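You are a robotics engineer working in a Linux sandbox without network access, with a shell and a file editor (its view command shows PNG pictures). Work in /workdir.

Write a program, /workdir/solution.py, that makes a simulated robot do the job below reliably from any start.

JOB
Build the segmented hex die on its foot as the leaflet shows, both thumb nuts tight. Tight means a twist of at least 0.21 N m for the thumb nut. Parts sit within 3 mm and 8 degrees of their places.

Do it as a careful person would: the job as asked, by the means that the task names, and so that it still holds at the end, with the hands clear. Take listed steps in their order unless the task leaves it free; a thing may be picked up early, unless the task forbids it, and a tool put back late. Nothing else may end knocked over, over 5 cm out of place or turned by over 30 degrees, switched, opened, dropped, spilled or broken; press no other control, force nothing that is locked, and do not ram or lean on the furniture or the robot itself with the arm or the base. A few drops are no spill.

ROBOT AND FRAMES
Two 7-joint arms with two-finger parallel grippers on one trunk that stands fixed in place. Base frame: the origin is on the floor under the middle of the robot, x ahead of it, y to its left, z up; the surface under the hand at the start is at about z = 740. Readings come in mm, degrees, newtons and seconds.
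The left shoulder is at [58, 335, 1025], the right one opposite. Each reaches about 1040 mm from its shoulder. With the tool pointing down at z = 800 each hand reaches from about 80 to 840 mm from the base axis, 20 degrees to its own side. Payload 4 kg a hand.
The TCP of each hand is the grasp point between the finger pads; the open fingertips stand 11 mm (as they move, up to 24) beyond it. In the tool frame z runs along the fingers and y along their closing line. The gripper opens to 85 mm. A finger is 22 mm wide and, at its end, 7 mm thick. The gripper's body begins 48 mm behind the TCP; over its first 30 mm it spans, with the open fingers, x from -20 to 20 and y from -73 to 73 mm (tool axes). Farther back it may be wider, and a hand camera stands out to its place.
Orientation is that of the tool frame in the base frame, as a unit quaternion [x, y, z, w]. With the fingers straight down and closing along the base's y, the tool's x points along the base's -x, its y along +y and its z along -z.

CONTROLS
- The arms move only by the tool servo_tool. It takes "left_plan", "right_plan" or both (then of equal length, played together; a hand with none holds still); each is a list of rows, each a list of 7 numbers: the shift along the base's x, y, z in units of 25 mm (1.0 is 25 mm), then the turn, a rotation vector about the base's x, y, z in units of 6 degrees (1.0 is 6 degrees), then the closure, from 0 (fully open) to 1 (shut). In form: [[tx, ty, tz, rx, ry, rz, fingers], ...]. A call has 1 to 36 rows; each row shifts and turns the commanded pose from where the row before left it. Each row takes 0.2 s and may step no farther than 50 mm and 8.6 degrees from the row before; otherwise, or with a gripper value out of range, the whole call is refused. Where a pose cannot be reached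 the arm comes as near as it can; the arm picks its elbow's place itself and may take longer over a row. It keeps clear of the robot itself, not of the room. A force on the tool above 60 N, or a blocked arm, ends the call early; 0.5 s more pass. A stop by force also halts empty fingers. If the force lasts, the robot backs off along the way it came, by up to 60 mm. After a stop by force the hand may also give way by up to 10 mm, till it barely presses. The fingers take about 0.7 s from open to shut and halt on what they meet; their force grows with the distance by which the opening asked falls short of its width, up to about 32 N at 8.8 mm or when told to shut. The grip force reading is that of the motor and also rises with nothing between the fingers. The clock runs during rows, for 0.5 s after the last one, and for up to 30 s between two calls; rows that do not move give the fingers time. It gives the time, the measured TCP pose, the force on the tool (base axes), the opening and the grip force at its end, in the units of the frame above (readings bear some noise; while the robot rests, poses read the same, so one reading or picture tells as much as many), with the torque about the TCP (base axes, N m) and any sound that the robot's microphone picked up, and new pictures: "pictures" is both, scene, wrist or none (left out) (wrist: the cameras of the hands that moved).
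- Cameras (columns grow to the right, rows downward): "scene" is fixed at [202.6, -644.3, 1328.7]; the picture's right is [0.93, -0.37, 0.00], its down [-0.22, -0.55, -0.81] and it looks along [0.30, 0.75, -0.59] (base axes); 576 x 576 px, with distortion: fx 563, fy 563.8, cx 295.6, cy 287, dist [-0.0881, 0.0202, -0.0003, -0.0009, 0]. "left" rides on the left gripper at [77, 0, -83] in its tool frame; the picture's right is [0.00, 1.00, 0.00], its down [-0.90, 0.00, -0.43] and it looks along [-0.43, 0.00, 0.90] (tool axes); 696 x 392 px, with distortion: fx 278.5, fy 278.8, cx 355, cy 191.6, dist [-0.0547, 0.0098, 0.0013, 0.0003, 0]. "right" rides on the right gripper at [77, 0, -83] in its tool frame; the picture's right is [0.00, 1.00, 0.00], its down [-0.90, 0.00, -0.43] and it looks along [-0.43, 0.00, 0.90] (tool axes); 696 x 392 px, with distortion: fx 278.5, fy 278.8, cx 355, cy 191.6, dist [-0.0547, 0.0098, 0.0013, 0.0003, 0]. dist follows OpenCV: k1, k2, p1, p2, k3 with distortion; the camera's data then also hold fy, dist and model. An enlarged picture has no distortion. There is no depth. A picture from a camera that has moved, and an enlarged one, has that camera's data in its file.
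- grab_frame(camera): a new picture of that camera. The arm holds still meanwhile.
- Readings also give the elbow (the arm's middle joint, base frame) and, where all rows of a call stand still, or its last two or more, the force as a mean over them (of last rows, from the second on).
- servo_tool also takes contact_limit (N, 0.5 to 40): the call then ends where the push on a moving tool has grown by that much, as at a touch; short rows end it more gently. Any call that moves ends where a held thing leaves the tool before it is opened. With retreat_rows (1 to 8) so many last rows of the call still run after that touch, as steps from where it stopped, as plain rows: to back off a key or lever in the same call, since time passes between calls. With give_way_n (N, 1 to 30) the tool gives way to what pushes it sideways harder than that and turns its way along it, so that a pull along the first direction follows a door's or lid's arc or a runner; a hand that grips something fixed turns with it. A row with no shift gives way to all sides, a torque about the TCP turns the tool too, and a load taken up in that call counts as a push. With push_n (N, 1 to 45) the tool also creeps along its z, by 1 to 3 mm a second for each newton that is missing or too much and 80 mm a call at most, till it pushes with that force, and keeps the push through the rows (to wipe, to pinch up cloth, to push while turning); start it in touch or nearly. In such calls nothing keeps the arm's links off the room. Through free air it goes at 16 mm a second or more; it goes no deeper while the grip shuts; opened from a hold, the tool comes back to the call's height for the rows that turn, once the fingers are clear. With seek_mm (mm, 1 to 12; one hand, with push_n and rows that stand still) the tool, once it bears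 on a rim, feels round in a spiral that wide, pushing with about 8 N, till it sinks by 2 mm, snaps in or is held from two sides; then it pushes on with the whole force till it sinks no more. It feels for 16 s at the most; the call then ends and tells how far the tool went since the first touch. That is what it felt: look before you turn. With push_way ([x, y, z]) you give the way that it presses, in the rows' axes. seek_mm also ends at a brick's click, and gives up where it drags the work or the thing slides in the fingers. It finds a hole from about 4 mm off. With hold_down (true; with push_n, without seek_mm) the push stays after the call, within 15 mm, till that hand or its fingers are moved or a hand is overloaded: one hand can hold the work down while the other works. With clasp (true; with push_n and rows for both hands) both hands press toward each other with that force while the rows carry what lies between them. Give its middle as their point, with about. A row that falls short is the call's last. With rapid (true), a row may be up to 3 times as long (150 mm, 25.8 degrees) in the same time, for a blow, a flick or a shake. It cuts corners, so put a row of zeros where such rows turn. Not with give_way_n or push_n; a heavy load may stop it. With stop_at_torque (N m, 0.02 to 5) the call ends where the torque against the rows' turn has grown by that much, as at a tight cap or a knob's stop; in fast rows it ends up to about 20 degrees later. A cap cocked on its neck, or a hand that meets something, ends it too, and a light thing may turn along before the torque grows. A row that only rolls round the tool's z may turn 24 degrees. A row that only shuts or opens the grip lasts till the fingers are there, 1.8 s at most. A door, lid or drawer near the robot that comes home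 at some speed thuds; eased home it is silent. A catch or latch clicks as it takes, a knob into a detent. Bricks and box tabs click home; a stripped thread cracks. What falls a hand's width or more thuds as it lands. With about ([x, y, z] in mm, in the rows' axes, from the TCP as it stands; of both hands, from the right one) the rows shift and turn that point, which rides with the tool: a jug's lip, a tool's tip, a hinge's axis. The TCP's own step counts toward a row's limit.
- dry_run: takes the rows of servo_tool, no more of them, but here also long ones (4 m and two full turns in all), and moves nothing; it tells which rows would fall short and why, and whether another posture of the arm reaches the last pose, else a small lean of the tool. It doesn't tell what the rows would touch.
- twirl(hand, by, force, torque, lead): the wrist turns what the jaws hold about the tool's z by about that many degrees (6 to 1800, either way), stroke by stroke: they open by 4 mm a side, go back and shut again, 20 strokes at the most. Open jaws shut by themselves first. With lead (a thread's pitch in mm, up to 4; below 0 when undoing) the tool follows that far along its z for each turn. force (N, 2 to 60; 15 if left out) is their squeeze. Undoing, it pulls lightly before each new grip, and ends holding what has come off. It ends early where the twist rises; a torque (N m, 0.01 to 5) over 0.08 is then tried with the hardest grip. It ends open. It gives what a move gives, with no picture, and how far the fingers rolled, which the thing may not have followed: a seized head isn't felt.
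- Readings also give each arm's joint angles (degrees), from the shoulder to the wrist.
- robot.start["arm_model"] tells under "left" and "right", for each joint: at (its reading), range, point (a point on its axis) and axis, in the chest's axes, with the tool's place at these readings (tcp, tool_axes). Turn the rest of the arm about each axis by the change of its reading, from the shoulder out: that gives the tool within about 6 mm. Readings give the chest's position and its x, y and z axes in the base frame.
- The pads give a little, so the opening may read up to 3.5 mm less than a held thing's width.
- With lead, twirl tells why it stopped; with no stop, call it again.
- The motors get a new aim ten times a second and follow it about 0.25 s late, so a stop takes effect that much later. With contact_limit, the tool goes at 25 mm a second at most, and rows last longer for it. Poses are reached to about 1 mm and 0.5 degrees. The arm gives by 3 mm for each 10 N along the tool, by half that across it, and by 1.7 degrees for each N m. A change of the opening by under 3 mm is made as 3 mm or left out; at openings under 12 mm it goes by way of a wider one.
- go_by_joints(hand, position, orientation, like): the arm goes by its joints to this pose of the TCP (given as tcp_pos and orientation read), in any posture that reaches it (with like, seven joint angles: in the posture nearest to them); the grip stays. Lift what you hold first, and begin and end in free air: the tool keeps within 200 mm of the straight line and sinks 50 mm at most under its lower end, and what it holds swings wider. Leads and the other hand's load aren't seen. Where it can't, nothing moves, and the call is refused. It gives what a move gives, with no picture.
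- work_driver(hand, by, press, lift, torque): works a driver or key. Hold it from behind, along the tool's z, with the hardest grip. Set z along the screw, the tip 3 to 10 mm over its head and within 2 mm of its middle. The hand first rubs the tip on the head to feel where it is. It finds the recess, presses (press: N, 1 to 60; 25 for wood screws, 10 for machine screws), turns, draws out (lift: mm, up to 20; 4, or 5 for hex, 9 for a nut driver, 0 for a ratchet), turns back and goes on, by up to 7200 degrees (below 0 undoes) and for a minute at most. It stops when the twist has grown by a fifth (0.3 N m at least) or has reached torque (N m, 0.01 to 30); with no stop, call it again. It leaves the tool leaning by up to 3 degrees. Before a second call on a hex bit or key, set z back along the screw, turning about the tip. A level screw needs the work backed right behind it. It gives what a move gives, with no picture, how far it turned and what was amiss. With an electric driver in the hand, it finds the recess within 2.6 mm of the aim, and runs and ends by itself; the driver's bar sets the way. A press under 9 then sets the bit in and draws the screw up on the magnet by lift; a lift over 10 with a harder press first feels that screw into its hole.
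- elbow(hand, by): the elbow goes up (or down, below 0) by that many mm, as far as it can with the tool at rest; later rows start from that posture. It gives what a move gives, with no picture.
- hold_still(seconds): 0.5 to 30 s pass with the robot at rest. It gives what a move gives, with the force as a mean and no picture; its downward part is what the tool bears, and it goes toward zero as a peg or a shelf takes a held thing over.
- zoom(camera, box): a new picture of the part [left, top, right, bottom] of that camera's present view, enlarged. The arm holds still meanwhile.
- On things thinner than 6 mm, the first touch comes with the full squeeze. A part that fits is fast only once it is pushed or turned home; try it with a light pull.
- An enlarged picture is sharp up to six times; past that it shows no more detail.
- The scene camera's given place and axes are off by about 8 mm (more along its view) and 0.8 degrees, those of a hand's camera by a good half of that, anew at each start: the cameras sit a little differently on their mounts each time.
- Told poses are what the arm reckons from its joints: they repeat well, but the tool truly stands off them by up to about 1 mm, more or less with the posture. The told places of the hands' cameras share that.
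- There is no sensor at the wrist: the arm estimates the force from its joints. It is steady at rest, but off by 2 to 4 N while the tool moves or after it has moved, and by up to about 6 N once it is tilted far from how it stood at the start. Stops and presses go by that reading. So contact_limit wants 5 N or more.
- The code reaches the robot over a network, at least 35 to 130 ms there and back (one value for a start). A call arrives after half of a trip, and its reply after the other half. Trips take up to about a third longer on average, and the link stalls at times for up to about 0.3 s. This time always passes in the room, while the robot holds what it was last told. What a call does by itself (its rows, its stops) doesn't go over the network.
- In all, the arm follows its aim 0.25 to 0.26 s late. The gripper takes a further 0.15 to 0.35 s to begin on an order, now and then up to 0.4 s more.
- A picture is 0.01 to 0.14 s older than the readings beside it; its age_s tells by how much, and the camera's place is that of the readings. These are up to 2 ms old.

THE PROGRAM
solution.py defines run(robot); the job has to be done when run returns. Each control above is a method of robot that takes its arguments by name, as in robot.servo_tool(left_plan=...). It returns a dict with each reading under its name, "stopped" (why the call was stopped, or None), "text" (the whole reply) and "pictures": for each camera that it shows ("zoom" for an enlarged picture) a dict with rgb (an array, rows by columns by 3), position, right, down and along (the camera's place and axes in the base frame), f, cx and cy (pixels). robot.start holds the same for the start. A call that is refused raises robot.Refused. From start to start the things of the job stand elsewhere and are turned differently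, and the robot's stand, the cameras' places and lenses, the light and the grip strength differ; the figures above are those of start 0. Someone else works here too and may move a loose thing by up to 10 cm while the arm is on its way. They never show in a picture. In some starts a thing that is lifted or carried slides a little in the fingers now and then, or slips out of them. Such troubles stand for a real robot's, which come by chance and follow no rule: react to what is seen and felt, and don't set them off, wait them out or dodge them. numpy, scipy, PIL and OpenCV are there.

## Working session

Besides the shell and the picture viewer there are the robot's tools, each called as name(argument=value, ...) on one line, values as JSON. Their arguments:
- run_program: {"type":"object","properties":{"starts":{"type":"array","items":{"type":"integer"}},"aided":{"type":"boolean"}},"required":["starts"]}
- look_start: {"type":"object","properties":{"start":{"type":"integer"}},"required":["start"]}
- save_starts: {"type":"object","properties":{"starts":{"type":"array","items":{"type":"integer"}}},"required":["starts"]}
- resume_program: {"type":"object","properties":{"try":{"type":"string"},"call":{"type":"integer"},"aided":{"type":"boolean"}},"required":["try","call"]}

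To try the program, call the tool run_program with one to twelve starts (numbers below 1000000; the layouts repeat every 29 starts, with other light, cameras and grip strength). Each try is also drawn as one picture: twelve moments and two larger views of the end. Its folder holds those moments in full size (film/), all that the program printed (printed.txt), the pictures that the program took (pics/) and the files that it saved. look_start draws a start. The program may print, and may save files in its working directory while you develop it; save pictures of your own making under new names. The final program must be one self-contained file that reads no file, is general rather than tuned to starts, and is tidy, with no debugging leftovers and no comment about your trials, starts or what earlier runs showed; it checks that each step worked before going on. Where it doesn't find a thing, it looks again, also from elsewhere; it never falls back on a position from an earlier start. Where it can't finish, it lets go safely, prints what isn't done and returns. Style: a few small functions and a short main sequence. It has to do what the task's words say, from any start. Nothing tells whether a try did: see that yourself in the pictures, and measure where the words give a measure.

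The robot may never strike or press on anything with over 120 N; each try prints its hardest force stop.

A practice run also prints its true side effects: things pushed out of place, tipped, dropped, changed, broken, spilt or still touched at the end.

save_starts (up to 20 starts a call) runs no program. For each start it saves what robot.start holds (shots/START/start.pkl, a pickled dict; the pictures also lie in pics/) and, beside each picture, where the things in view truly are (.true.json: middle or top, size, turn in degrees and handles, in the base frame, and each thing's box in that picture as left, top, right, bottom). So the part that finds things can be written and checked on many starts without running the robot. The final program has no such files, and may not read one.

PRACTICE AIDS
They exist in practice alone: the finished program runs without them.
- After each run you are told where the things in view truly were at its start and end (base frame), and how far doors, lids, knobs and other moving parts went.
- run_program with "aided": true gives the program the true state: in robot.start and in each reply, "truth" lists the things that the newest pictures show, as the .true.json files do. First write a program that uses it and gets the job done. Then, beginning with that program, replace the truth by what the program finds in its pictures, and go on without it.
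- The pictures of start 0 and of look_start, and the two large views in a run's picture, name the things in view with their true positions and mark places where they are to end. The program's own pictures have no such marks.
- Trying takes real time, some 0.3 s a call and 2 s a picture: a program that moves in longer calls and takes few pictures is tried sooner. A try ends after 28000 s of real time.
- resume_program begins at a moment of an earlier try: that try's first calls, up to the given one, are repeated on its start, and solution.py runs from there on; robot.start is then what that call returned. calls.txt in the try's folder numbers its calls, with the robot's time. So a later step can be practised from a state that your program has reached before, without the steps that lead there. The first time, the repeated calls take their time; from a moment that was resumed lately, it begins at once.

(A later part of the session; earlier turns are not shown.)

```bash
cd /workdir; ls; cat runs/023_start14/notes.txt | head -200
```

```text
build.py
pics
runs
shots
solution.py
src
start0
tmp
[0] MODE normal
[43] leaflet 0.88 [655.35 -56.97 875.27]
[64] survey ((ate 0.67 [494 260 765]) (ing 0.60 [285  55 765]) (her 0.74 [264 295 752]) (nut 0.71 [360 338 760]) (nut 0.65 [402 360 751]) (bar 0.55 [512  48 782]) (ent 0.67 [442 255 770]) (ent 0.69 [238 131 749]) (ent 0.65 [508 112 770]) (bar 0.43 [ 592 -132  752]) (ent 0.57 [430 -53 770]) (ent 0.55 [ 482 -152  772]) (nut 0.43 [562  79 752]) (ent 0.51 [ 478 -110  770]) (nut 0.44 [595  30 751]))
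[64] == step 0 advance clock 193.50 real 657 cpu 64
[69] close segment 0.65 [507.31 111.92 770.08] [-0. -0. -1.] (left 0.38 () False)
[72] last look (91.86 0.77) [-0.04  0.01  0.06]
[75] gripped 13.70 13.60 [ 0.25 -0.59 -0.07] 0.00 25.60
[77] load 0.78 [ 0.31 -0.05 -0.46] [ 0.6  -0.01  0.06] (92.36 79.64 79.08 79.38)
[79] load 0.67 [ 0.17 -0.04 -0.17] [ 0.1   0.07 -0.1 ] (74.20 37.71 28.97 37.78)
[79] foot [0.15 0.19 0.02] 0.10 (693.21 0.69)
[83] lowered segment [-0.19 -0.01  0.61] tips 17.43
[90] sits 0 segment 0.75 [-0.04 -0.31 -0.1 ] 0.24
[90] SITS NOT 1 segment 0.16 [ 3.29 -2.49 -0.4 ] 6.31
[90] SITS NOT 2 segment 0.09 [-0.24 -0.62  1.53] 2.38
[90] SITS NOT 3 segment 0.16 [-1.09 -0.07 -0.07] 4.47
[90] SITS NOT 4 segment 0.05 [ 0.37  0.63 -0.17] 2.06
[90] SITS NOT 5 segment 0.12 [-0.26 -1.04 -0.48] 3.67
[90] == step 1 advance clock 277.00 real 827 cpu 66
[94] close segment 0.73 [441.79 255.07 770.08] [ 0. -0. -1.] (left 0.33 () False)
[97] last look (92.18 0.77) [-0.26  0.19  0.06]
[100] gripped 13.70 13.60 [-0.02 -0.04 -0.57] 0.00 25.80
[102] load 0.78 [ 0.01  0.05 -0.44] [-0.18 -0.09 -0.08] (97.29 84.31 83.23 49.26)
[104] load 0.76 [-0.21 -0.01  0.34] [-0.01  0.08  0.05] (92.39 78.79 -0.69 73.94)
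[104] foot [0.06 0.03 0.03] 0.14 (511.83 0.69)
[108] lowered segment [-0.01  0.12  0.16] tips 17.03
[115] sits 1 segment 0.73 [ 0.59 -0.48  0.36] 0.27
[115] sits 0 segment 0.81 [-0.07 -0.42  0.05] 0.45
[115] SITS NOT 2 segment 0.22 [-2.97 -1.64 -0.67] 5.03
[115] SITS NOT 3 segment 0.12 [-0.22  0.98 -1.1 ] 7.58
[115] SITS NOT 4 segment 0.15 [ 0.48 -1.04  1.77] 4.54
[115] SITS NOT 5 segment 0.16 [-0.15 -2.7  -1.64] 11.44
[115] == step 2 advance clock 319.10 real 934 cpu 68
[119] close segment 0.69 [429.12 -53.09 770.08] [-0. -0. -1.] (left 0.37 () False)
[122] last look (86.18 0.74) [ 0.03 -0.08  0.01]
[125] gripped 13.70 13.60 [ 0.46 -0.17 -0.47] 0.00 25.90
[127] load 0.71 [ 0.07  0.08 -0.41] [-0.05 -0.17  0.65] (81.53 69.94 70.11 45.25)
[129] load 0.71 [-0.2   0.    0.25] [-0.08 -0.07 -0.3 ] (81.46 -5.11 -2.64 -5.46)
[129] foot [-0.12  0.11  0.04] 0.08 (501.22 0.70)
[133] lowered segment [ 0.14 -0.39  0.42] tips 17.33
[140] sits 2 segment 0.71 [-0.07 -0.21 -0.57] 0.72
[140] sits 0 segment 0.75 [-0.03 -0.38 -0.5 ] 0.20
[140] sits 1 segment 0.69 [ 0.62 -0.26 -0.41] 0.35
[140] SITS NOT 3 segment 0.22 [-0.43  0.22  0.25] 6.27
[140] SITS NOT 4 segment 0.17 [-0.58 -1.7  -1.7 ] 4.61
[140] SITS NOT 5 segment 0.17 [0.85 0.52 0.22] 6.63
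[140] == step 3 advance clock 358.80 real 1035 cpu 70
[145] close segment 0.57 [ 477.44 -110.21  770.08] [-0. -0. -1.] (right 0.64 () False)
[148] last look (95.12 0.79) [-0.06 -0.07 -0.03]
[151] gripped 13.70 13.60 [ 0.09 -0.26 -0.17] 0.00 25.80
[153] load 0.76 [-0.25 -0.18  0.06] [ 0.38 -0.42  1.04] (91.72 77.57 77.21 48.40)
[155] load 0.74 [ 0.21 -0.02 -0.02] [0.12 0.49 0.15] (87.83 41.17 73.88 73.91)
[155] foot [-0.15  0.3   0.02] 0.09 (335.00 0.55)
[159] lowered segment [ 0.19  0.25 10.64] tips 28.03
[162] dropped in 0.00
[168] sits 3 segment 0.57 [ 0.54  0.4  -0.09] 0.88
[168] sits 0 segment 0.52 [ 0.3  -0.46 -0.45] 1.52
[168] sits 1 segment 0.66 [ 0.39  0.17 -0.38] 2.16
[168] sits 2 segment 0.64 [ 0.11 -0.68 -0.31] 1.13
[168] SITS NOT 4 segment 0.20 [ 0.34 -0.18 -1.63] 4.27
[168] SITS NOT 5 segment 0.24 [ 0.81 -1.09 -3.01] 7.54
[168] == step 4 advance clock 419.80 real 1177 cpu 72
[172] close segment 0.63 [ 482.04 -152.16  770.08] [-0.  0. -1.] (right 0.54 () False)
[175] last look (64.90 0.62) [-0.37  0.36 -0.04]
[178] gripped 13.70 13.60 [-0.51  0.19 -0.47] 0.00 26.60
[180] load 0.70 [0.51 0.   0.07] [-0.24 -0.23  0.26] (82.00 36.39 65.97 36.32)
[182] load 0.68 [ 0.2  -0.08 -0.4 ] [0.11 0.   0.16] (77.90 -3.22 3.50 36.53)
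[182] foot [-0.18 -0.02  0.03] 0.03 (451.41 0.59)
[186] lowered segment [-0.21  0.48 11.4 ] tips 28.13
[189] dropped in 0.00
[195] sits 4 segment 0.54 [ 0.17 -0.    0.28] 2.61
[195] sits 0 segment 0.58 [ 0.31 -0.31 -0.31] 1.30
[195] sits 1 segment 0.56 [0.06 0.34 0.02] 1.98
[195] sits 2 segment 0.60 [ 0.09 -0.42 -0.78] 1.44
[195] sits 3 segment 0.52 [0.53 0.28 0.51] 1.22
[195] SITS NOT 5 segment 0.24 [ 0.35 -0.13  0.28] 3.44
[195] == step 5 advance clock 466.60 real 1273 cpu 74
[200] close segment 0.74 [237.67 131.21 748.57] [-0.5   0.87  0.  ] (left 12.63 ([-0. -0. -1.] [-0.5  -0.87 -0.  ]) False)
[203] last look (79.68 0.68) [-0.01  0.66 -0.08]
[206] gripped 17.30 17.90 [-0.68  0.38  0.44] 30.00 25.90
[208] load 0.48 [-0.45 -0.33  9.82] [-22.92  19.25  18.8 ] (-29.91 19.27 25.99 28.47)
[210] load 0.49 [-1.37  0.19 -0.89] [ 0.14 -5.11 -1.09] (39.58 9.28 23.20 8.49)
[210] TROUBLE the segment has turned in the fingers
[210] == step 5 recover clock 508.70 real 1355 cpu 79
[211] load 0.51 [-0.2   0.17 -0.49] [-0.11 -1.52 -0.7 ] (42.13 21.27 21.37 22.18)
[213] load 0.53 [ 0.4   0.02 -0.2 ] [0.1  0.9  0.04] (45.61 10.80 27.29 17.55)
[214] landed [ 0.13 -0.01 -5.44] [297.2  199.76 770.08] 47.00 [-0. -0. -1.]
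[222] SITS NOT 5 segment 0.30 [ 0.5  -0.16  3.96] 3.20
[222] sits 0 segment 0.69 [-0.04 -0.22  0.55] 0.46
[222] sits 1 segment 0.66 [-0.19  0.47  0.67] 1.16
[222] sits 2 segment 0.70 [-0.09 -0.26  0.42] 0.48
[222] sits 3 segment 0.72 [0.53 0.06 0.61] 1.27
[222] sits 4 segment 0.64 [-0.03  0.15  0.21] 1.67
[226] around [405.44  59.94 761.08] ((ing 0.62 [285  55 765] 0) (bar 0.76 [511  48 782] 0) (nut 0.43 [562  79 752] 51))
[230] around [301.63 162.62 761.08] ((ing 0.67 [285  55 765] 0) (her 0.70 [264 295 753] 21) (ent 0.64 [308 204 770] 0))
[230] == step 5 advance clock 566.70 real 1473 cpu 106
[234] close segment 0.75 [308.13 204.28 770.08] [-0.  0. -1.] (right 1.75 () False)
[238] last look (79.07 0.70) [-0.08 -0.07  0.06]
[241] gripped 13.70 13.60 [-0.21  0.14  0.23] 0.00 25.50
[243] load 0.75 [ 0.21 -0.01 -0.4 ] [-0.58 -0.9  -0.64] (86.36 74.10 73.25 73.62)
[245] load 0.68 [ 0.42  0.05 -0.46] [-0.13  0.16 -0.12] (72.40 2.92 9.48 1.06)
[245] foot [-0.34  0.47  0.02] 0.04 (368.53 0.62)
[249] lowered segment [-0.03  0.27 11.56] tips 28.43
[252] dropped in 0.00
[258] sits 5 segment 0.56 [-0.03  0.32 -0.08] 0.80
[258] sits 0 segment 0.63 [-0.09 -0.44  0.11] 0.93
[258] sits 1 segment 0.62 [-0.45  0.45  0.02] 1.99
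[258] sits 2 segment 0.58 [-0.33  0.33 -0.2 ] 1.40
[258] sits 3 segment 0.53 [0.12 0.55 0.46] 0.45
[258] sits 4 segment 0.61 [ 0.08  0.29 -0.63] 1.71
[258] == step 6 advance clock 630.20 real 1594 cpu 108
[262] close stress ring 0.65 [284.61  54.93 765.08] [-0. -0. -1.] (right 0.27 () False)
[265] last look (319.91 0.63) [-0.5   0.15 -0.18]
[268] gripped 58.30 59.00 [ 0.18  0.12 -0.73] 0.00 25.70
[270] load 0.66 [ 0.7  -0.08  0.12] [-0.26 -0.27  0.29] (354.70 0.16 56.91 2.31)
[272] load 0.65 [-0.1 -0.   0.1] [ 0.08 -0.03 -0.07] (345.44 66.80 67.43 20.14)
[272] foot [-0.39  0.39  0.01] 0.03 (271.81 0.58)
[274] lowered stress ring [-0.03  0.42 -0.12] tips 9.22
[281] sits 6 stress ring 0.56 [ 0.24  0.35 -0.45] 0.44
[281] == step 7 advance clock 669.20 real 1674 cpu 111
[285] close hex bar 0.68 [511.58  47.9  782.08] [-0.  0. -1.] (right 0.25 () False)
[288] last look (113.54 0.74) [-0.46  0.37  0.14]
[291] gripped 20.20 20.00 [ 0.09 -0.46  0.08] 0.00 26.10
[293] load 0.71 [ 0.31 -0.08 -0.33] [ 0.02 -0.79 -0.11] (104.22 90.02 90.39 90.39)
[295] load 0.65 [ 0.16  0.01 -0.07] [-0.12  0.26 -0.05] (89.96 77.01 45.66 76.91)
[295] foot [-0.2   0.15 -0.01] 0.05 (285.55 0.61)
[297] lowered hex bar [-0.01  0.1   0.42] tips 38.09
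[304] sits 7 hex bar 0.66 [ 0.51 -0.21 -0.14] 0.54
[304] == step 8 advance clock 707.80 real 1768 cpu 113
[309] close washer 0.70 [264.06 294.94 753.15] [-0.35  0.03 -0.93] (left 14.38 ([-0. -0. -1.] [-0.31  0.18 -0.93]) True)
[312] last look (-120.69 0.03) [0.43 0.64 0.  ]
[312] TROUBLE the washer is no longer where it was
[312] == step 8 recover clock 735.80 real 1833 cpu 116
[319] around [255.79 289.65 761.08] ((her 0.71 [226 366 745] 0) (nut 0.70 [360 338 760] 0) (nut 0.65 [402 360 751] 25))
[319] == step 8 advance clock 750.30 real 1867 cpu 118
[319] gone washer [225.64 365.95 744.58]
[323] around [225.64 365.95 761.08] ((her 0.69 [226 366 745] 0) (nut 0.70 [360 338 760] 0))
[342] survey ((ate 0.66 [494 260 765]) (her 0.70 [225 366 745]) (nut 0.72 [360 338 760]) (nut 0.68 [402 360 750]) (her 0.49 [405  60 813]) (nut 0.45 [592  29 755]))
[342] gone washer [225.27 366.2  744.58]
[347] around [225.27 366.2  761.08] ((her 0.69 [225 366 745] 0) (nut 0.72 [360 338 760] 0))
[366] survey ((ate 0.65 [494 260 765]) (her 0.72 [225 366 745]) (nut 0.70 [360 338 760]) (nut 0.69 [402 360 750]) (nut 0.59 [ 632 -117  748]))
[366] gone washer [225.08 366.14 744.58]
[371] around [225.08 366.14 761.08] ((her 0.69 [225 366 745] 0) (nut 0.70 [360 338 760] 0))
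[371] TROUBLE no washer is to be seen
[371] == step 8 recover clock 969.20 real 2383 cpu 176
[375] around [225.04 365.73 761.08] ((her 0.69 [225 366 745] 0) (nut 0.70 [360 338 760] 0))
[375] == step 8 advance clock 978.00 real 2403 cpu 178
[375] gone washer [225.35 366.14 744.58]
[379] around [225.35 366.14 761.08] ((her 0.69 [225 366 745] 0) (nut 0.70 [360 338 760] 0))
[398] survey ((ate 0.66 [494 260 765]) (her 0.71 [225 366 745]) (nut 0.72 [360 338 760]) (nut 0.69 [402 360 750]) (nut 0.59 [ 632 -117  748]))
[398] gone washer [225.22 366.39 744.58]
[403] around [225.22 366.39 761.08] ((her 0.69 [226 366 745] 0) (nut 0.72 [360 338 760] 0))
[422] survey ((ate 0.67 [494 260 765]) (her 0.71 [225 366 745]) (nut 0.71 [360 338 760]) (nut 0.69 [402 360 750]) (nut 0.57 [ 632 -117  748]) (nut 0.45 [182 418 751]) (nut 0.42 [181 243 751]) (nut 0.43 [182 273 752]))
[422] gone washer [224.91 366.01 744.58]
[427] around [224.91 366.01 761.08] ((her 0.69 [225 366 745] 0) (nut 0.71 [360 338 760] 0) (nut 0.42 [181 243 751] 51))
[427] TROUBLE no washer is to be seen
[427] == step 8 recover clock 1192.80 real 2909 cpu 231
[431] around [225.16 365.88 761.08] ((her 0.69 [225 366 746] 0) (nut 0.71 [360 338 760] 0) (nut 0.42 [181 243 751] 51))
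[431] == step 8 advance clock 1201.50 real 2932 cpu 233
[431] gone washer [225.28 365.84 746.24]
[435] around [225.28 365.84 761.08] ((her 0.69 [226 366 745] 0) (nut 0.71 [360 338 760] 0) (nut 0.42 [181 243 751] 51))
[454] survey ((ate 0.67 [494 260 765]) (her 0.71 [225 366 745]) (nut 0.72 [360 338 760]) (nut 0.68 [402 360 750]) (nut 0.57 [ 632 -117  748]) (nut 0.42 [181 243 751]))
[454] gone washer [225.12 366.23 744.58]
[459] around [225.12 366.23 761.08] ((her 0.69 [225 366 745] 0) (nut 0.72 [360 338 760] 0) (nut 0.42 [181 243 751] 51))
[478] survey ((ate 0.67 [494 260 765]) (her 0.71 [225 366 745]) (nut 0.70 [360 338 760]) (nut 0.69 [402 360 750]) (her 0.44 [272  83 774]) (nut 0.59 [ 631 -117  748]) (nut 0.43 [ 183 -268  752]) (nut 0.46 [182 184 751]))
[478] gone washer [224.98 366.19 744.58]
[483] around [224.98 366.19 761.08] ((her 0.69 [225 366 745] 0) (nut 0.70 [360 338 760] 0))
[483] TROUBLE no washer is to be seen
```

```bash
cd /workdir; cat src/h_job.py
```

```text
# ---------------------------------------------------------------- handling the parts

IN_HAND = np.array([3, 0.4, 3, 1, 5, 1.5])


def poses_in_hand(load, gap):
    """Poses that a held part may have come to, by rolling about its axis and tipping about the fingertips."""
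    tips = tip_reach(gap) * Z
    for roll in [0] if load.part.round else range(-48, 49, 6):
        rolled = load.pose @ pose(rotation=turn(Z, roll))
        across = moved(rolled, load.part.shape.points)[:, 1]
        if roll == 0 or load.part is P_SEGMENT and -1 < np.ptp(across) - gap < 1.3:
            rolled = shifted(rolled, -tips - Y * (across.max() + across.min()) / 2)
            yield from (pose(tips, turn(Y, pitch)) @ rolled for pitch in range(-30, 31, 3))


def measure_load(hand):
    """Finds how the held part sits between the fingers, and how well that is seen; gives the picture."""
    load, shape = hand.load, hand.load.part.shape
    picture = hand.view(moved(hand.pose, load.centre + 12 * Z), max(100, 2.2 * shape.radius))
    view, trials, fits = picture.from_tool(), [], []
    view.map_edges(load.centre)
    slides = np.array(list(itertools.product(np.arange(-9, 9.1), [0], np.arange(-6, 15.1, 1.5))))
    for T in poses_in_hand(load, hand.gap):
        scores = sweep(shape, T[:3, :3], T[:3, 3] + slides, [view])
        trials.append((-scores.max(), len(trials), shifted(T, slides[scores.argmax()])))
    for bonus, start in [(1.15, load.pose)] + [(1, trial[2]) for trial in sorted(trials)[:3]]:
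        rough = fit(shape, start, [view], IN_HAND, COARSE[3:])
        T, (evidence, share) = polish(shape, rough, [view], IN_HAND, anchor=start)
        fits.append((evidence * bonus, share, T))
    _, load.share, T = max(fits, key=lambda result: result[0])
    note("load", load.share, T[:3, 3] - load.centre, rotvec(T[:3, :3] @ load.pose[:3, :3].T), [f[0] for f in fits], draw=(view, shape, T))  #D
    if load.share > 0.33:
        load.pose = T
    return picture


def take(bench, thing, move):
    """Picks a thing up, after a last look at it."""
    hand, part, tool = move.hand, thing.part, move.T @ move.G
    out = way_out(tool)
    travel(hand, shifted(tool, 45 * out), bench.obstacles())
    bench.forget(thing)
    hand.jaws(move.width + SPARE_GAP)
    view, hiders = hand.view(thing.centre, max(100, 2.5 * part.shape.radius)), bench.hiders()
    seen = fit(part.shape, thing.pose, [view], np.array([1.5, 1.5, 0.3, 0.5, 0.5, 1]), COARSE[2:], hiders)
    note("last look", support(part.shape, seen, [view], hiders), seen[:3, 3] - thing.centre, draw=(view, part.shape, seen))  #D
    if support(part.shape, seen, [view], hiders)[1] < 0.35:
        raise Trouble(f"the {part.name} is no longer where it was")
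    tool = shifted(tool, (seen[:3, 3] - thing.centre) * [1, 1, 0])
    hand.move(shifted(tool, 30 * out))
    hand.shunned.append(tool)
    if hand.feel(tool, 10, 4) > 2.5:
        raise Trouble(f"the fingers met something on their way to the {part.name}")
    if move.floor:
        hand.feel(shifted(hand.aim, -5 * Z))
    hand.jaws(0)
    note("gripped", hand.gap, move.width, hand.pose[:3, 3] - tool[:3, 3], tilt_of(tool), hand.reply[hand.side + "_finger_force"])  #D
    if not -4.5 < hand.gap - move.width < 2:
        raise Trouble(f"the fingers shut to {hand.gap:.0f} mm on the {part.name}")
    hand.load = Thing(part, shifted(inverse(move.G), (tool[:3, 3] - hand.pose[:3, 3]) @ tool[:3, :3] * [1, 0, 1]))
    hand.move(shifted(hand.aim, 45 * out), 8)
    hand.shunned.pop()
    measure_load(hand)


def let_go(hand, spare=6):
    """Opens the fingers by a little and draws them off the thing between them."""
    hand.load = None
    hand.jaws(hand.gap + spare if hand.gap > EMPTY_GAP else 0)
    hand.line(shifted(hand.aim, 50 * way_out(hand.aim)), 10)


def set_down(bench, hand, downs):
    """Puts the held part on a free place of the board: with one of these sides down or, failing that, as it hangs."""
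    load, heights = hand.load, bench.obstacles()
    for down, fall in [(down, 4) for down in downs] + [(load.pose[2, :3], 30)]:
        tool = plan_landing(bench, widened(heights, 2), hand, load.part, inverse(load.pose), down, hand.joints, fall)
        if tool is not None:
            break
    else:
        raise Trouble(f"there is no way to set the {load.part.name} down")
    landed = tool @ load.pose
    travel(hand, shifted(tool, 22 * Z), heights)
    measure_load(hand)
    if apart(landed, tool @ load.pose)[1] > 3:
        raise Trouble(f"the {load.part.name} has turned in the fingers")
    hand.feel(shifted(tool, -8 * Z), 6, 3)
    note("landed", hand.pose[:3, 3] - tool[:3, 3], landed[:3, 3], tilt_of(tool), down)  #D
    bench.loose.append(Thing(load.part, hand.pose @ load.pose, 100, 1))
    let_go(hand, SPARE_GAP + 2)


def easiest(hand, tools):
    """Of some poses of the tool, the one that the arm takes most easily."""
    def effort(tool):
        joints, strain = hand.posture(tool)
        return strain if joints is None else strain + np.abs(joints - hand.joints).sum() / 300

    tool = min(tools, key=effort, default=None)
    if tool is None or effort(tool) == np.inf:
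        raise Trouble(f"the {hand.side} hand cannot get there")
    return tool


def over_place(bench, thing, step, degrees=12):
    """Whether a thing stands over the place of a step, about as it should."""
    part, place = PLACES[step][0], bench.place(step)
    return (thing.part is part and np.linalg.norm((thing.centre - place[:3, 3])[:2]) < 3.5
            and min(angle_between(T[:3, 2], Z) if part.round else apart(T, place)[1]
                    for T in part.alike(thing.pose)) < degrees)


def shove(bench, hand, thing):
    """Presses on a thing that no grip can take: home if it is on the die, else to draw it into the open."""
    heights, skin = bench.obstacles(but=thing), thing.skin
    room = room_over(heights, skin[:, 2].min() + 4)
    stretch = 20 + thing.part.shape.radius / 2
    way = max((turn(Z, yaw) @ X for yaw in range(0, 360, 20)), key=lambda way: (
        np.minimum(height_at(room, thing.centre + np.outer([stretch / 2, stretch], way)), 1.5 * stretch).sum()
        + 10 * way @ unit(bench.foot[:3, 3] - thing.centre)))
    crest = skin[skin[:, 2] > skin[:, 2].max() - 1.5]
    top = min(crest, key=lambda point: np.linalg.norm(point - thing.centre - 5 * way))
    tools = [upright_tool(top + tip_reach(0) * Z, yaw) for yaw in range(0, 360, 30)]
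    tool = easiest(hand, [tool for tool in tools if clearance(heights, shifted(tool, Z), tool_points(0)) > 0])
    hand.jaws(0)
    travel(hand, shifted(tool, 30 * Z), bench.obstacles())
    hand.feel(shifted(tool, -8 * Z), 8, 3)
    if not any(over_place(bench, thing, step) for step in bench.steps_left()):
        hand.move(shifted(hand.aim, -4 * Z))
        hand.feel(shifted(hand.aim, stretch * way), 20)
    note("shoved", thing.part.name, thing.centre, way, hand.pose[:3, 3] - tool[:3, 3])  #D
    bench.forget(thing)
    raise Trouble(f"the {thing.part.name} had to be pushed")


# ---------------------------------------------------------------- building

def line_up(bench, hand, place, over):
    """Holds the part exactly at an offset from its place, by sight; gives the place in the base frame."""
    foot, load = bench.foot, hand.load
    for _ in range(3):
        before, view = load.pose, measure_load(hand)
        if load.share < 0.33:
            raise Trouble(f"the {load.part.name} sits badly in the fingers")
        hiders = [(load.part.shape, hand.pose @ load.pose)] + bench.hiders()[1:]
        foot = fit(FOOT, foot, [view], np.array([0.7, 0.7, 0.05, 0.02, 0.02, 0.1]), COARSE[4:], hiders, bench.foot)
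        note("foot", foot[:3, 3] - bench.foot[:3, 3], apart(foot, bench.foot)[1], support(FOOT, foot, [view], hiders), draw=(view, FOOT, foot))  #D
        hand.move(shifted(foot @ place, over) @ inverse(load.pose))
        if max(apart(before, load.pose)) < 2:
            break
    return foot @ place


def lower_into(bench, hand, step):
    """Brings the held part over its place and lowers it as far as the fingers can go; gives its seat."""
    part = hand.load.part
    tool = easiest(hand, build_poses(part, bench.place(step), inverse(hand.load.pose)))
    place = inverse(bench.foot) @ tool @ hand.load.pose
    aside = 3 * tool[:3, :3] @ hand.load.pose[:3, 0] * (part is P_SEGMENT)
    over = aside + (part.entry + 7 + part.half - place[2, 3]) * Z
    travel(hand, shifted(tool, over), bench.obstacles())
    for _ in range(3):
        seat = line_up(bench, hand, place, over)
        tool = seat @ inverse(hand.load.pose)
        halfway = shifted(tool, (part.fall + 3) * Z)
        if part is not P_SEGMENT or hand.feel(shifted(halfway, aside), 8, 4) < 2 and hand.feel(halfway, 8, 1) < 2:
            hand.feel(shifted(tool, -3 * Z), 7, 2)
        note("lowered", part.name, hand.pose[:3, 3] - tool[:3, 3], "tips", hand.pose[2, 3] - tip_reach(hand.gap) - bench.foot[2, 3])  #D
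        if hand.pose[2, 3] - tool[2, 3] < part.fall + 1.5:
            return seat
        hand.move(raised(hand.aim, tool[2, 3] + over[2]), 6)
    raise Trouble(f"the {part.name} does not go into its place")


def drop_in(hand, seat):
    """Lets a segment slide the last bit between its neighbours; the fingers shut over it once it has."""
    width, hand.load = hand.gap, None
    for nudge in (-0.6, 1.2, -0.6):
        hand.jaws(width + 3.2)
        hand.move(raised(hand.aim, seat[2, 3] + P_SEGMENT.half + 0.7 + tip_reach(width)))
        hand.jaws(0)
        note("dropped in", hand.gap)  #D
        if hand.gap < EMPTY_GAP:
            return
        hand.move(shifted(hand.aim, nudge * seat[:3, 0]))


def build_in(bench, hand, step):
    """Puts the held part into its place; a nut is run down its stud."""
    part, seat = hand.load.part, lower_into(bench, hand, step)
    rise = (hand.pose @ hand.load.pose)[2, 3] - seat[2, 3]
    if part is P_NUT:
        run_down(hand, seat[:3, 3], rise)
    elif part is P_SEGMENT and rise > 2:
        drop_in(hand, seat)
    let_go(hand, 3.2 if part is P_SEGMENT else 6)


NUT_WIDTH, NUT_TWIST = 27.4, 0.21
STROKE, STROKE_LEAD = 288, 1.0
TIGHTENING = 220


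def over_nut(centre, yaw):
    return upright_tool(centre + (P_NUT.tips[0] + tip_reach(NUT_WIDTH)) * Z, yaw)


def stroke(hand, centre, sink=0, **options):
    """Takes a new hold of a nut and turns it on by one stroke; tells why that was stopped, if it was."""
    hand.load = None
    hand.jaws(NUT_WIDTH + SPARE_GAP)
    tool = over_nut(centre, np.degrees(np.arctan2(-hand.aim[1, 0], -hand.aim[0, 0])))
    if max(apart(tool, hand.aim)) > 0.2:
        hand.move(tool)
    for _ in range(2):
        if hand.joints[6] * hand.sign > -100:
            hand.roll(-140 - hand.joints[6] * hand.sign)
    hand.jaws(0)
    if abs(hand.gap - NUT_WIDTH) > 3:
        raise Trouble("the thumb nut is not between the fingers")
    stopped = hand.roll(STROKE, sink, **options)
    note("stroke", hand.pose[:3, 3] - tool[:3, 3], hand.joints[6], hand.reply[hand.side + "_torque"][2], (stopped or "")[:60])  #D
    return stopped


def run_down(hand, seat, rise):
    """Turns a nut down its stud, from this high over its seat."""
    for count in range(round(rise / STROKE_LEAD)):
        stroke(hand, seat + (rise - count * STROKE_LEAD) * Z, STROKE_LEAD)


def tighten(hand, seat):
    """Turns a seated nut on till the wrist has felt the twist asked for.

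    Each stroke that slips over the knurl draws it a little tighter, so a weaker grip makes more of them.
    """
    stroke(hand, seat)
    for _ in range(round(TIGHTENING / max(hand.squeeze, 15)) - 2):
        stroke(hand, seat)
    if not any("torque" in (stroke(hand, seat, stop_at_torque=NUT_TWIST) or "") for _ in range(4)):
        raise Trouble("the thumb nut does not get tight")


def turn_on(bench, hand, step, nut):
    """Goes on with a nut that is on its stud, its middle at a point."""
    seat = bench.place(step)[:3, 3]
    tool = easiest(hand, [over_nut(nut, yaw) for yaw in range(0, 360, 30)])
    hand.jaws(NUT_WIDTH + SPARE_GAP)
    travel(hand, shifted(tool, 35 * Z), bench.obstacles())
    if hand.feel(tool, 10, 4) > 2.5:
        raise Trouble("the fingers met something on their way to the thumb nut")
    bench.tightened.discard(step)
    if nut[2] - seat[2] > 1.2:
        run_down(hand, np.r_[nut[:2], seat[2]], nut[2] - seat[2])
    else:
        tighten(hand, np.r_[nut[:2], seat[2]])
        bench.tightened.add(step)
    let_go(hand)


def sighting(bench, views, step, rises):
    """The best fit of a step's part near its place, begun at these heights over it."""
    part, hiders = PLACES[step][0], bench.hiders(but=bench.built.get(step))
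    fits = [fit(part.shape, shifted(bench.place(step), rise * Z), views, np.array([2, 2, 2, 4, 4, 4.0]), COARSE, hiders)
            for rise in rises]
    return max((Thing(part, T, *support(part.shape, T, views, hiders)) for T in fits), key=lambda thing: thing.evidence)


def sits_right(bench, thing, step):
    rise = abs(thing.centre[2] - bench.place(step)[2, 3])
    low = rise < 1.6 and step in bench.tightened if thing.part is P_NUT else rise < 2.2
    return thing.share > 0.38 and low and over_place(bench, thing, step, 7)


def inspect(bench, hand, step):
    """Looks whether the part of a step sits in its place; a segment may have come to any of the six."""
    part = PLACES[step][0]
    views = close_views(hand, bench, bench.place(step)[:3, 3])
    for k in [step] + [k for k, (other, _) in enumerate(PLACES) if other is part is P_SEGMENT and k != step]:
        thing = sighting(bench, views, k, [0])
        if not sits_right(bench, thing, k) and (k == step or k in bench.built):
            thing = sighting(bench, views, k, range(-2, part.entry + 12 - round(PLACES[k][1][2, 3] - part.half), 2))
        note("sits" if sits_right(bench, thing, k) else "SITS NOT", k, part.name, thing.share, thing.centre - bench.place(k)[:3, 3], apart(thing.pose, bench.place(k))[1], **(dict(draw=(views[-1], part.shape, thing.pose)) if k == step else {}))  #D
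        bench.built.pop(k, None)
        if sits_right(bench, thing, k):
            bench.forget(thing)
            bench.built[k] = Thing(part, bench.place(k))
        elif thing.share > 0.48 and bench.has_room(thing):
            bench.forget(thing)
            bench.loose.append(thing)


# ---------------------------------------------------------------- the job

MOST_TRIES = 42


def at_work(hands):
    return min(hands, key=lambda hand: abs(hand.pose[1, 3]))


def look_around(bench, hand, point, part):
    """Looks afresh at the things about a point, and for a part that may have fallen there."""
    point = np.r_[point[:2], bench.foot[2, 3] - 15]
    views = close_views(hand, bench, point, 240)
    bench.identify(views, point, (3, 3))
    if bench.misses(part) or np.linalg.norm(point - bench.foot[:3, 3]) < 40:
        bench.identify(views, point, (3, 3), part)
    note("around", point, [(t.part.name[-3:], t.share, np.round(t.centre).astype(int), round(angle_between(t.pose[:3, 2], Z))) for t in bench.loose if np.linalg.norm(t.centre-point)<170])  #D


def on_foot(bench, thing):
    return height_at(bench.ground, thing.centre) > bench.foot[2, 3] - 1


def bother(bench, thing, hand):
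    """Ranks things: those in the way on the foot come first, then the upright, well seen and near ones."""
    distance = np.linalg.norm(thing.centre - hand.pose[:3, 3])
    return distance / 1000 - abs(thing.pose[2, 2]) - thing.share - 3 * on_foot(bench, thing)


def nearer_hand(hands, point):
    hand = at_work(hands)
    return hand if point[1] * hand.sign > -60 else hand.other


def candidates(bench, hands, part):
    """The loose things of a kind, one after the other, each just seen from near by."""
    passed = []
    for _ in range(12):
        things = [thing for thing in bench.likely(part)
                  if all(np.linalg.norm(thing.centre - other) > 10 for other in passed)]
        if not things:
            return
        point = min(things, key=lambda thing: bother(bench, thing, at_work(hands))).centre
        hand = nearer_hand(hands, point)
        found = bench.identify(close_views(hand, bench, point), point, (1, 1))
        found = [thing for thing in found if thing.part is part and np.linalg.norm(thing.centre - point) < 35]
        passed += [point] + [thing.centre for thing in found]
        if not found:
            note("gone", part.name, point)  #D
            look_around(bench, hand, point, part)
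        yield from found


def choose(bench, hands, step):
    """A thing for a step and the way to take it, which is None if there is none."""
    part = PLACES[step][0]
    for spread in (None, 0, 100):
        if spread is not None:
            survey(bench, hands, spread)
            if bench.misses(part):
                look_around(bench, at_work(hands), bench.foot[:3, 3], part)
        blocked = []
        for thing in candidates(bench, hands, part):
            hand = nearer_hand(hands, thing.centre)
            move = plan_move(bench, [hand, hand.other], thing, bench.place(step))
            note("close", thing.part.name, thing.share, thing.centre, -thing.pose[2, :3], move and (move.hand.side, move.cost, move.downs, move.floor))  #D
            if move or on_foot(bench, thing):
                return thing, move
            blocked.append(thing)
        if blocked:
            return max(blocked, key=lambda thing: thing.evidence), None
    raise Lost(f"no {part.name} is to be seen")


def nut_on_stud(bench, step):
    highest = bench.place(step)[2, 3] + P_NUT.fall + 3
    return next((nut for nut in bench.likely(P_NUT) if over_place(bench, nut, step) and nut.centre[2] < highest), None)


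def advance(bench, hands, step):
    """Moves one part: into its place or, if it lies badly for that, into a better pose."""
    nut = nut_on_stud(bench, step)
    if nut:
        turn_on(bench, at_work(hands), step, nut.centre)
        return inspect(bench, at_work(hands), step)
    thing, move = choose(bench, hands, step)
    if nut_on_stud(bench, step):
        return None
    if not move:
        return shove(bench, nearer_hand(hands, thing.centre), thing)
    take(bench, thing, move)
    if move.downs:
        return set_down(bench, move.hand, move.downs)
    build_in(bench, move.hand, step)
    inspect(bench, move.hand, step)
    if step not in bench.built and not nut_on_stud(bench, step):
        raise Trouble(f"the {thing.part.name} does not sit in its place")


def recover(bench, hands, step):
    """Empties the hands and looks afresh at the place where the trouble was, and at the die if that is near."""
    hand, part, die = at_work(hands), PLACES[step][0], bench.foot[:3, 3]
    point = moved(hand.pose, 25 * Z)
    distance = np.linalg.norm((point - die)[:2])
    if hand.load:
        measure_load(hand)
        set_down(bench, hand, [-Z, Z] if hand.load.part.flips else [-Z])
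    elif point[2] < die[2] + STUD_TOP + 5:
        let_go(hand)
    if distance < 150:
        count = len(bench.built)
        inspect(bench, hand, step)
        if len(bench.built) > count or nut_on_stud(bench, step):
            return
        look_around(bench, hand, die, part)
    if distance > 60:
        look_around(bench, hand, point, part)


def assemble(bench, hands):
    """Works through the leaflet's steps, till all are done or one has been tried too often."""
    tries, action = collections.Counter(), advance
    while bench.steps_left() and tries[bench.steps_left()[0]] < MOST_TRIES:
        step = bench.steps_left()[0]
        step = snapshot(bench, hands, step, action)  #D
        tries[step] += 1
        try:
            action(bench, hands, step)
            action = advance
        except Trouble as trouble:
            print(f"Trying again: {trouble}.")
            note("TROUBLE", trouble)  #D
            tries[step] += MOST_TRIES // 3 * isinstance(trouble, Lost)
            action = recover


def finish(bench, hands):
    """Puts down what is still held, takes the hands away and tells what is not done."""
    heights = bench.obstacles() if bench else np.full(MAP_SIZE, TABLE_HEIGHT + 270, np.float32)
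    for hand in sorted(hands, key=lambda hand: abs(hand.pose[1, 3])):
        with contextlib.suppress(Trouble):
            if hand.load:
                set_down(bench, hand, [-Z])
        with contextlib.suppress(Trouble):
            if hand.load:
                hand.feel(shifted(hand.aim, (TABLE_HEIGHT - hand.pose[2, 3]) * Z), 6, 10)
            if hand.pose[2, 3] < TABLE_HEIGHT + 150:
                let_go(hand)
            park(hand, heights)
    left = [PLACES[step][0].name for step in (bench.steps_left() if bench else range(len(PLACES)))]
    print("Not done: " + ", ".join(left) + "." if left else "The die is built and both thumb nuts are tight.")


def run(robot):
    hands = [Hand(robot, "right"), Hand(robot, "left")]
    hands[0].other, hands[1].other = hands[::-1]
    bench = restored(hands) or explore(hands)  #D
    if bench:
        assemble(bench, hands)
    finish(bench, hands)
```

```bash
cd /workdir; cat src/g_move.py
```

```text
# ---------------------------------------------------------------- getting about

def raised(T, height):
    return shifted(T, Z * max(0, height - T[2, 3]))


def joint_path(hand, joints):
    """The poses that the tool passes on its way to these joint angles."""
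    count = int(np.abs(joints - hand.joints).max() / 2) + 3
    return [hand.chain(between)[0] for between in np.linspace(hand.joints, joints, count)]


def glide(hand, goal, heights):
    """Carries a load to a pose, everywhere as low as the things under its way allow; tells whether it could."""
    joints = hand.posture(goal)[0]
    if joints is None:
        return False
    path = [hand.aim, *joint_path(hand, joints)[1:-1], goal]
    heights, points, index = widened(heights, 10), hand.outline(), np.arange(len(path))
    needs = np.array([T[2, 3] + 12 - clearance(heights, T, points) for T in path])
    needs = np.maximum(needs, min(hand.aim[2, 3], goal[2, 3]))
    needs[[0, -1]] = np.maximum(needs[[0, -1]], [hand.aim[2, 3], goal[2, 3]])
    levels = (needs - 12 * np.maximum(np.abs(index - index[:, None]) - 2, 0)).max(1)
    path = [shifted(T, (level - T[2, 3]) * Z) for T, level in zip(path, levels)]
    via = path[:1]
    for T, after in itertools.pairwise(path[1:]):
        if (np.array(apart(via[-1], after)) > [35, 7]).any():
            via.append(T)
    return not hand.line(goal, 35, via + path[-1:])


def swing(hand, goal, heights):
    """Takes a hand to a pose in free air, over the obstacles but no higher than needed; tells whether it could."""
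    heights, lowest = widened(heights, 10), min(hand.pose[2, 3], goal[2, 3])
    for lift in (0, 35, 70, 110, 160, 220, 300):
        end = raised(goal, lowest + lift)
        joints = hand.posture(end)[0]
        if joints is None:
            continue
        if hand.pose[2, 3] < lowest + lift - 5:
            hand.line(raised(hand.aim, lowest + lift))
        points = hand.outline()
        if all(clearance(heights, T, points) > 12 for T in joint_path(hand, joints)) and hand.jump(end, joints):
            if end[2, 3] > goal[2, 3]:
                hand.move(goal)
            return True
    return False


def go(hand, goal, heights):
    """Takes a hand to a pose, if need be by way of an easy one."""
    easy = upright_tool([430, 230 * hand.sign, 1060], 20 * hand.sign)
    if hand.load and glide(hand, goal, heights) or swing(hand, goal, heights):
        return
    if not ((swing(hand, easy, heights) or glide(hand, easy, heights)) and swing(hand, goal, heights)):
        hand.shunned.append(goal)
        raise Trouble(f"the {hand.side} hand finds no clear way")


def park(hand, heights):
    aside = upright_tool([380, 600 * hand.sign, 1080], 60 * hand.sign)
    if apart(aside, hand.pose)[0] > 30:
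        go(hand, aside, heights)


def travel(hand, goal, heights):
    park(hand.other, heights)
    go(hand, goal, heights)


def close_views(hand, bench, point, span=130):
    """Two near pictures of a place, from different sides."""
    heights, stands, views = bench.obstacles(), [], []
    inward = unit((bench.foot[:3, 3] - point) * [1, 1, 0])
    for nudge, yaw in itertools.product((0, 40, 80), range(0, 360, 20)):
        tool = upright_tool(point + nudge * inward + (85 + span / 2) * Z, yaw)
        joints, strain = hand.posture(tool)
        if joints is not None and clearance(heights, tool, tool_points(FULL_GAP)) > 20:
            stands.append((strain + nudge / 20, joints, tool))
    while stands and len(views) < 2:
        tool = min(stands, key=lambda stand: stand[0] + np.abs(stand[1] - hand.joints).sum() / 300)[2]
        travel(hand, tool, heights)
        hand.jaws(FULL_GAP)
        views.append(hand.view(point, span))
        ray, least = views[0].eye - point, 7000 / (130 + span)
        stands = [stand for stand in stands if angle_between(moved(stand[2], hand.mount[:3, 3]) - point, ray) > least]
    return views


# ---------------------------------------------------------------- learning the scene

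TABLE_HEIGHT = 740
FREE = np.array([12, 12, 12, 3, 3, 5.0])


def wide_view(hand):
    return hand.view(moved(hand.pose, 300 * Z), 2000)


def find_foot(hands):
    """The foot's rough pose, with its x to the robot's right."""
    floor = np.full(MAP_SIZE, TABLE_HEIGHT + 270, np.float32)
    for aside in (None, 0, 150, 300):
        for hand in hands:
            if aside is not None:
                travel(hand, upright_tool([420, aside * hand.sign, 1080], 0), floor)
            foot = locate(P_FOOT, TABLE_HEIGHT + BOARD_Z - TABLE_Z, [wide_view(hand)],
                          np.array([500, 0, TABLE_HEIGHT - TABLE_Z]), (7, 11), [10, 10, 10, 1, 1, 5])
            if foot.share > 0.48:
                along = foot.pose[:3, 0] * -np.sign(foot.pose[1, 0])
                return pose(foot.centre, aligning(X, along * [1, 1, 0]))
    raise Trouble("the foot is nowhere to be seen")


def hand_eye(sights, foot):
    """The camera's mount and the foot's pose that best explain some (view, pose seen) pairs."""
    def unpack(x):
        return NOMINAL_MOUNT @ twist(x[:6]), foot @ twist([x[6], x[7], 0, 0, 0, x[8]]), x[9]

    def residuals(x):
        (mount, flat, rise), errors = unpack(x), [x[:6] / [5, 5, 10, 0.01, 0.01, 0.01]]
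        for view, seen in sights:
            local = view.back @ seen
            expected = inverse(view.tool @ mount) @ shifted(flat, rise * Z)
            gap, ray = expected[:3, 3] - local[:3, 3], unit(local[:3, 3])
            errors += [(gap - 0.8 * ray * (gap @ ray)) * 1400 / np.linalg.norm(local[:3, 3]),
                       rotvec(expected[:3, :3] @ local[:3, :3].T) / 0.15]
        return np.concatenate(errors)

    solution = least_squares(residuals, np.zeros(10), loss="soft_l1", x_scale=[1, 1, 1, .01, .01, .01, 1, 1, .01, 1])
    mount, flat, rise = unpack(solution.x)
    return mount, shifted(flat, rise * Z)


def calibrate(hand, foot):
    """Finds how a hand's camera sits, by looking at the foot and touching it; gives the foot's pose."""
    heights, sights = Bench(foot).fixed, []
    for aside, rise, yaw in ((90, 220, 20), (-90, 220, 20), (-90, 220, 200), (90, 220, 200),
                             (0, 115, 260), (0, 115, 140), (0, 115, 20)):
        tool = upright_tool(foot[:3, 3] + [0, aside * hand.sign, rise], yaw * hand.sign)
        if hand.posture(tool)[0] is None:
            continue
        travel(hand, tool, heights)
        hand.jaws(FULL_GAP)
        view = hand.view(foot[:3, 3] + 15 * Z, 170)
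        rough = locate(P_FOOT, foot[2, 3] + BOARD_Z, [view], foot[:3, 3], (1, 1), [10, 10, 10, 2, 2, 5]).pose
        if rough is not None:
            rough = min((rough, rough @ pose(rotation=turn(Z, 180))), key=lambda T: apart(T, foot)[1])
            seen, (_, share) = polish(FOOT, rough, [view], FREE)
            sights += [(view, seen)] * bool(share > 0.45)
    if len(sights) < 4:
        raise Trouble(f"the {hand.side} camera does not show the foot well")
    mount, foot = hand_eye(sights, foot)
    hand.jaws(0)
    tips_on_top = upright_tool(foot[:3, 3] + tip_reach(0) * Z, 20 * hand.sign)
    hand.move(shifted(tips_on_top, 25 * Z))
    if hand.feel(shifted(tips_on_top, -25 * Z)) < 3:
        raise Trouble("the foot is not where it was seen")
    error = hand.pose[2, 3] - tips_on_top[2, 3]
    hand.mount = shifted(mount, -error * Z)
    hand.move(shifted(tips_on_top, 100 * Z))
    return shifted(foot, error * Z)


def find_leaflet(bench, hand):
    """Marks the leaflet as an obstacle."""
    middle, views = bench.foot[:3, 3], []
    for aside in (100, -100, 0):
        tool = upright_tool(middle + [-60, aside * hand.sign, 320], 20 * hand.sign)
        if hand.posture(tool)[0] is not None:
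            travel(hand, tool, bench.fixed)
            views.append(wide_view(hand))
        if len(views) > 1:
            leaflet = locate(P_LEAFLET, middle[2] + TABLE_Z + 5, views, middle + [270, 0, 100], (3, 7),
                             [10, 10, 2, 1, 1, 5])
            note("leaflet", leaflet.share, leaflet.pose is not None and leaflet.centre)  #D
            if leaflet.share > 0.5:
                return bench.stand_leaflet(leaflet.pose)


def survey(bench, hands, spread=0):
    """Looks for the loose parts from three sides with each hand; `spread` widens the search."""
    middle, views = bench.foot[:3, 3], []
    for hand in sorted(hands, key=lambda hand: abs(hand.pose[1, 3])):
        for ahead, aside, yaw in ((-53, 50, 0), (-53, 310, 0), (53, 200, 180)):
            stands = [upright_tool(middle + [ahead + nudge, (aside + spread) * hand.sign, rise], yaw * hand.sign)
                      for rise in (340, 300) for nudge in (0, -60, 60)]
            tool = next((tool for tool in stands if hand.posture(tool)[0] is not None), None)
            if tool is not None:
                travel(hand, tool, bench.obstacles())
                hand.jaws(FULL_GAP)
                views += [hand.view(middle + [x, (175 + spread) * hand.sign, -15], 250 + spread / 2)
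                          for x in (-100 - spread / 4, 100 + spread / 4)]
    bench.identify(views, middle - 20 * Z, (6 + spread // 70, 11 + spread // 30))
    note("survey", [(t.part.name[-3:], t.share, np.round(t.centre).astype(int)) for t in bench.loose])  #D


def explore(hands):
    """Calibrates both hands on the foot and maps the bench; gives None if that fails again and again."""
    for _ in range(3):
        try:
            foot = calibrate(hands[0], find_foot(hands))
            offset = foot[:3, 3] - calibrate(hands[1], foot)[:3, 3]
            hands[1].bias, hands[1].aim = hands[1].bias + offset, shifted(hands[1].aim, offset)
            bench = Bench(foot)
            find_leaflet(bench, hands[1])
            survey(bench, hands)
            if any(map(bench.misses, PARTS)):
                survey(bench, hands, 30)
            return bench
        except Trouble as trouble:
            print(f"Looking again: {trouble}.")
    return None
```

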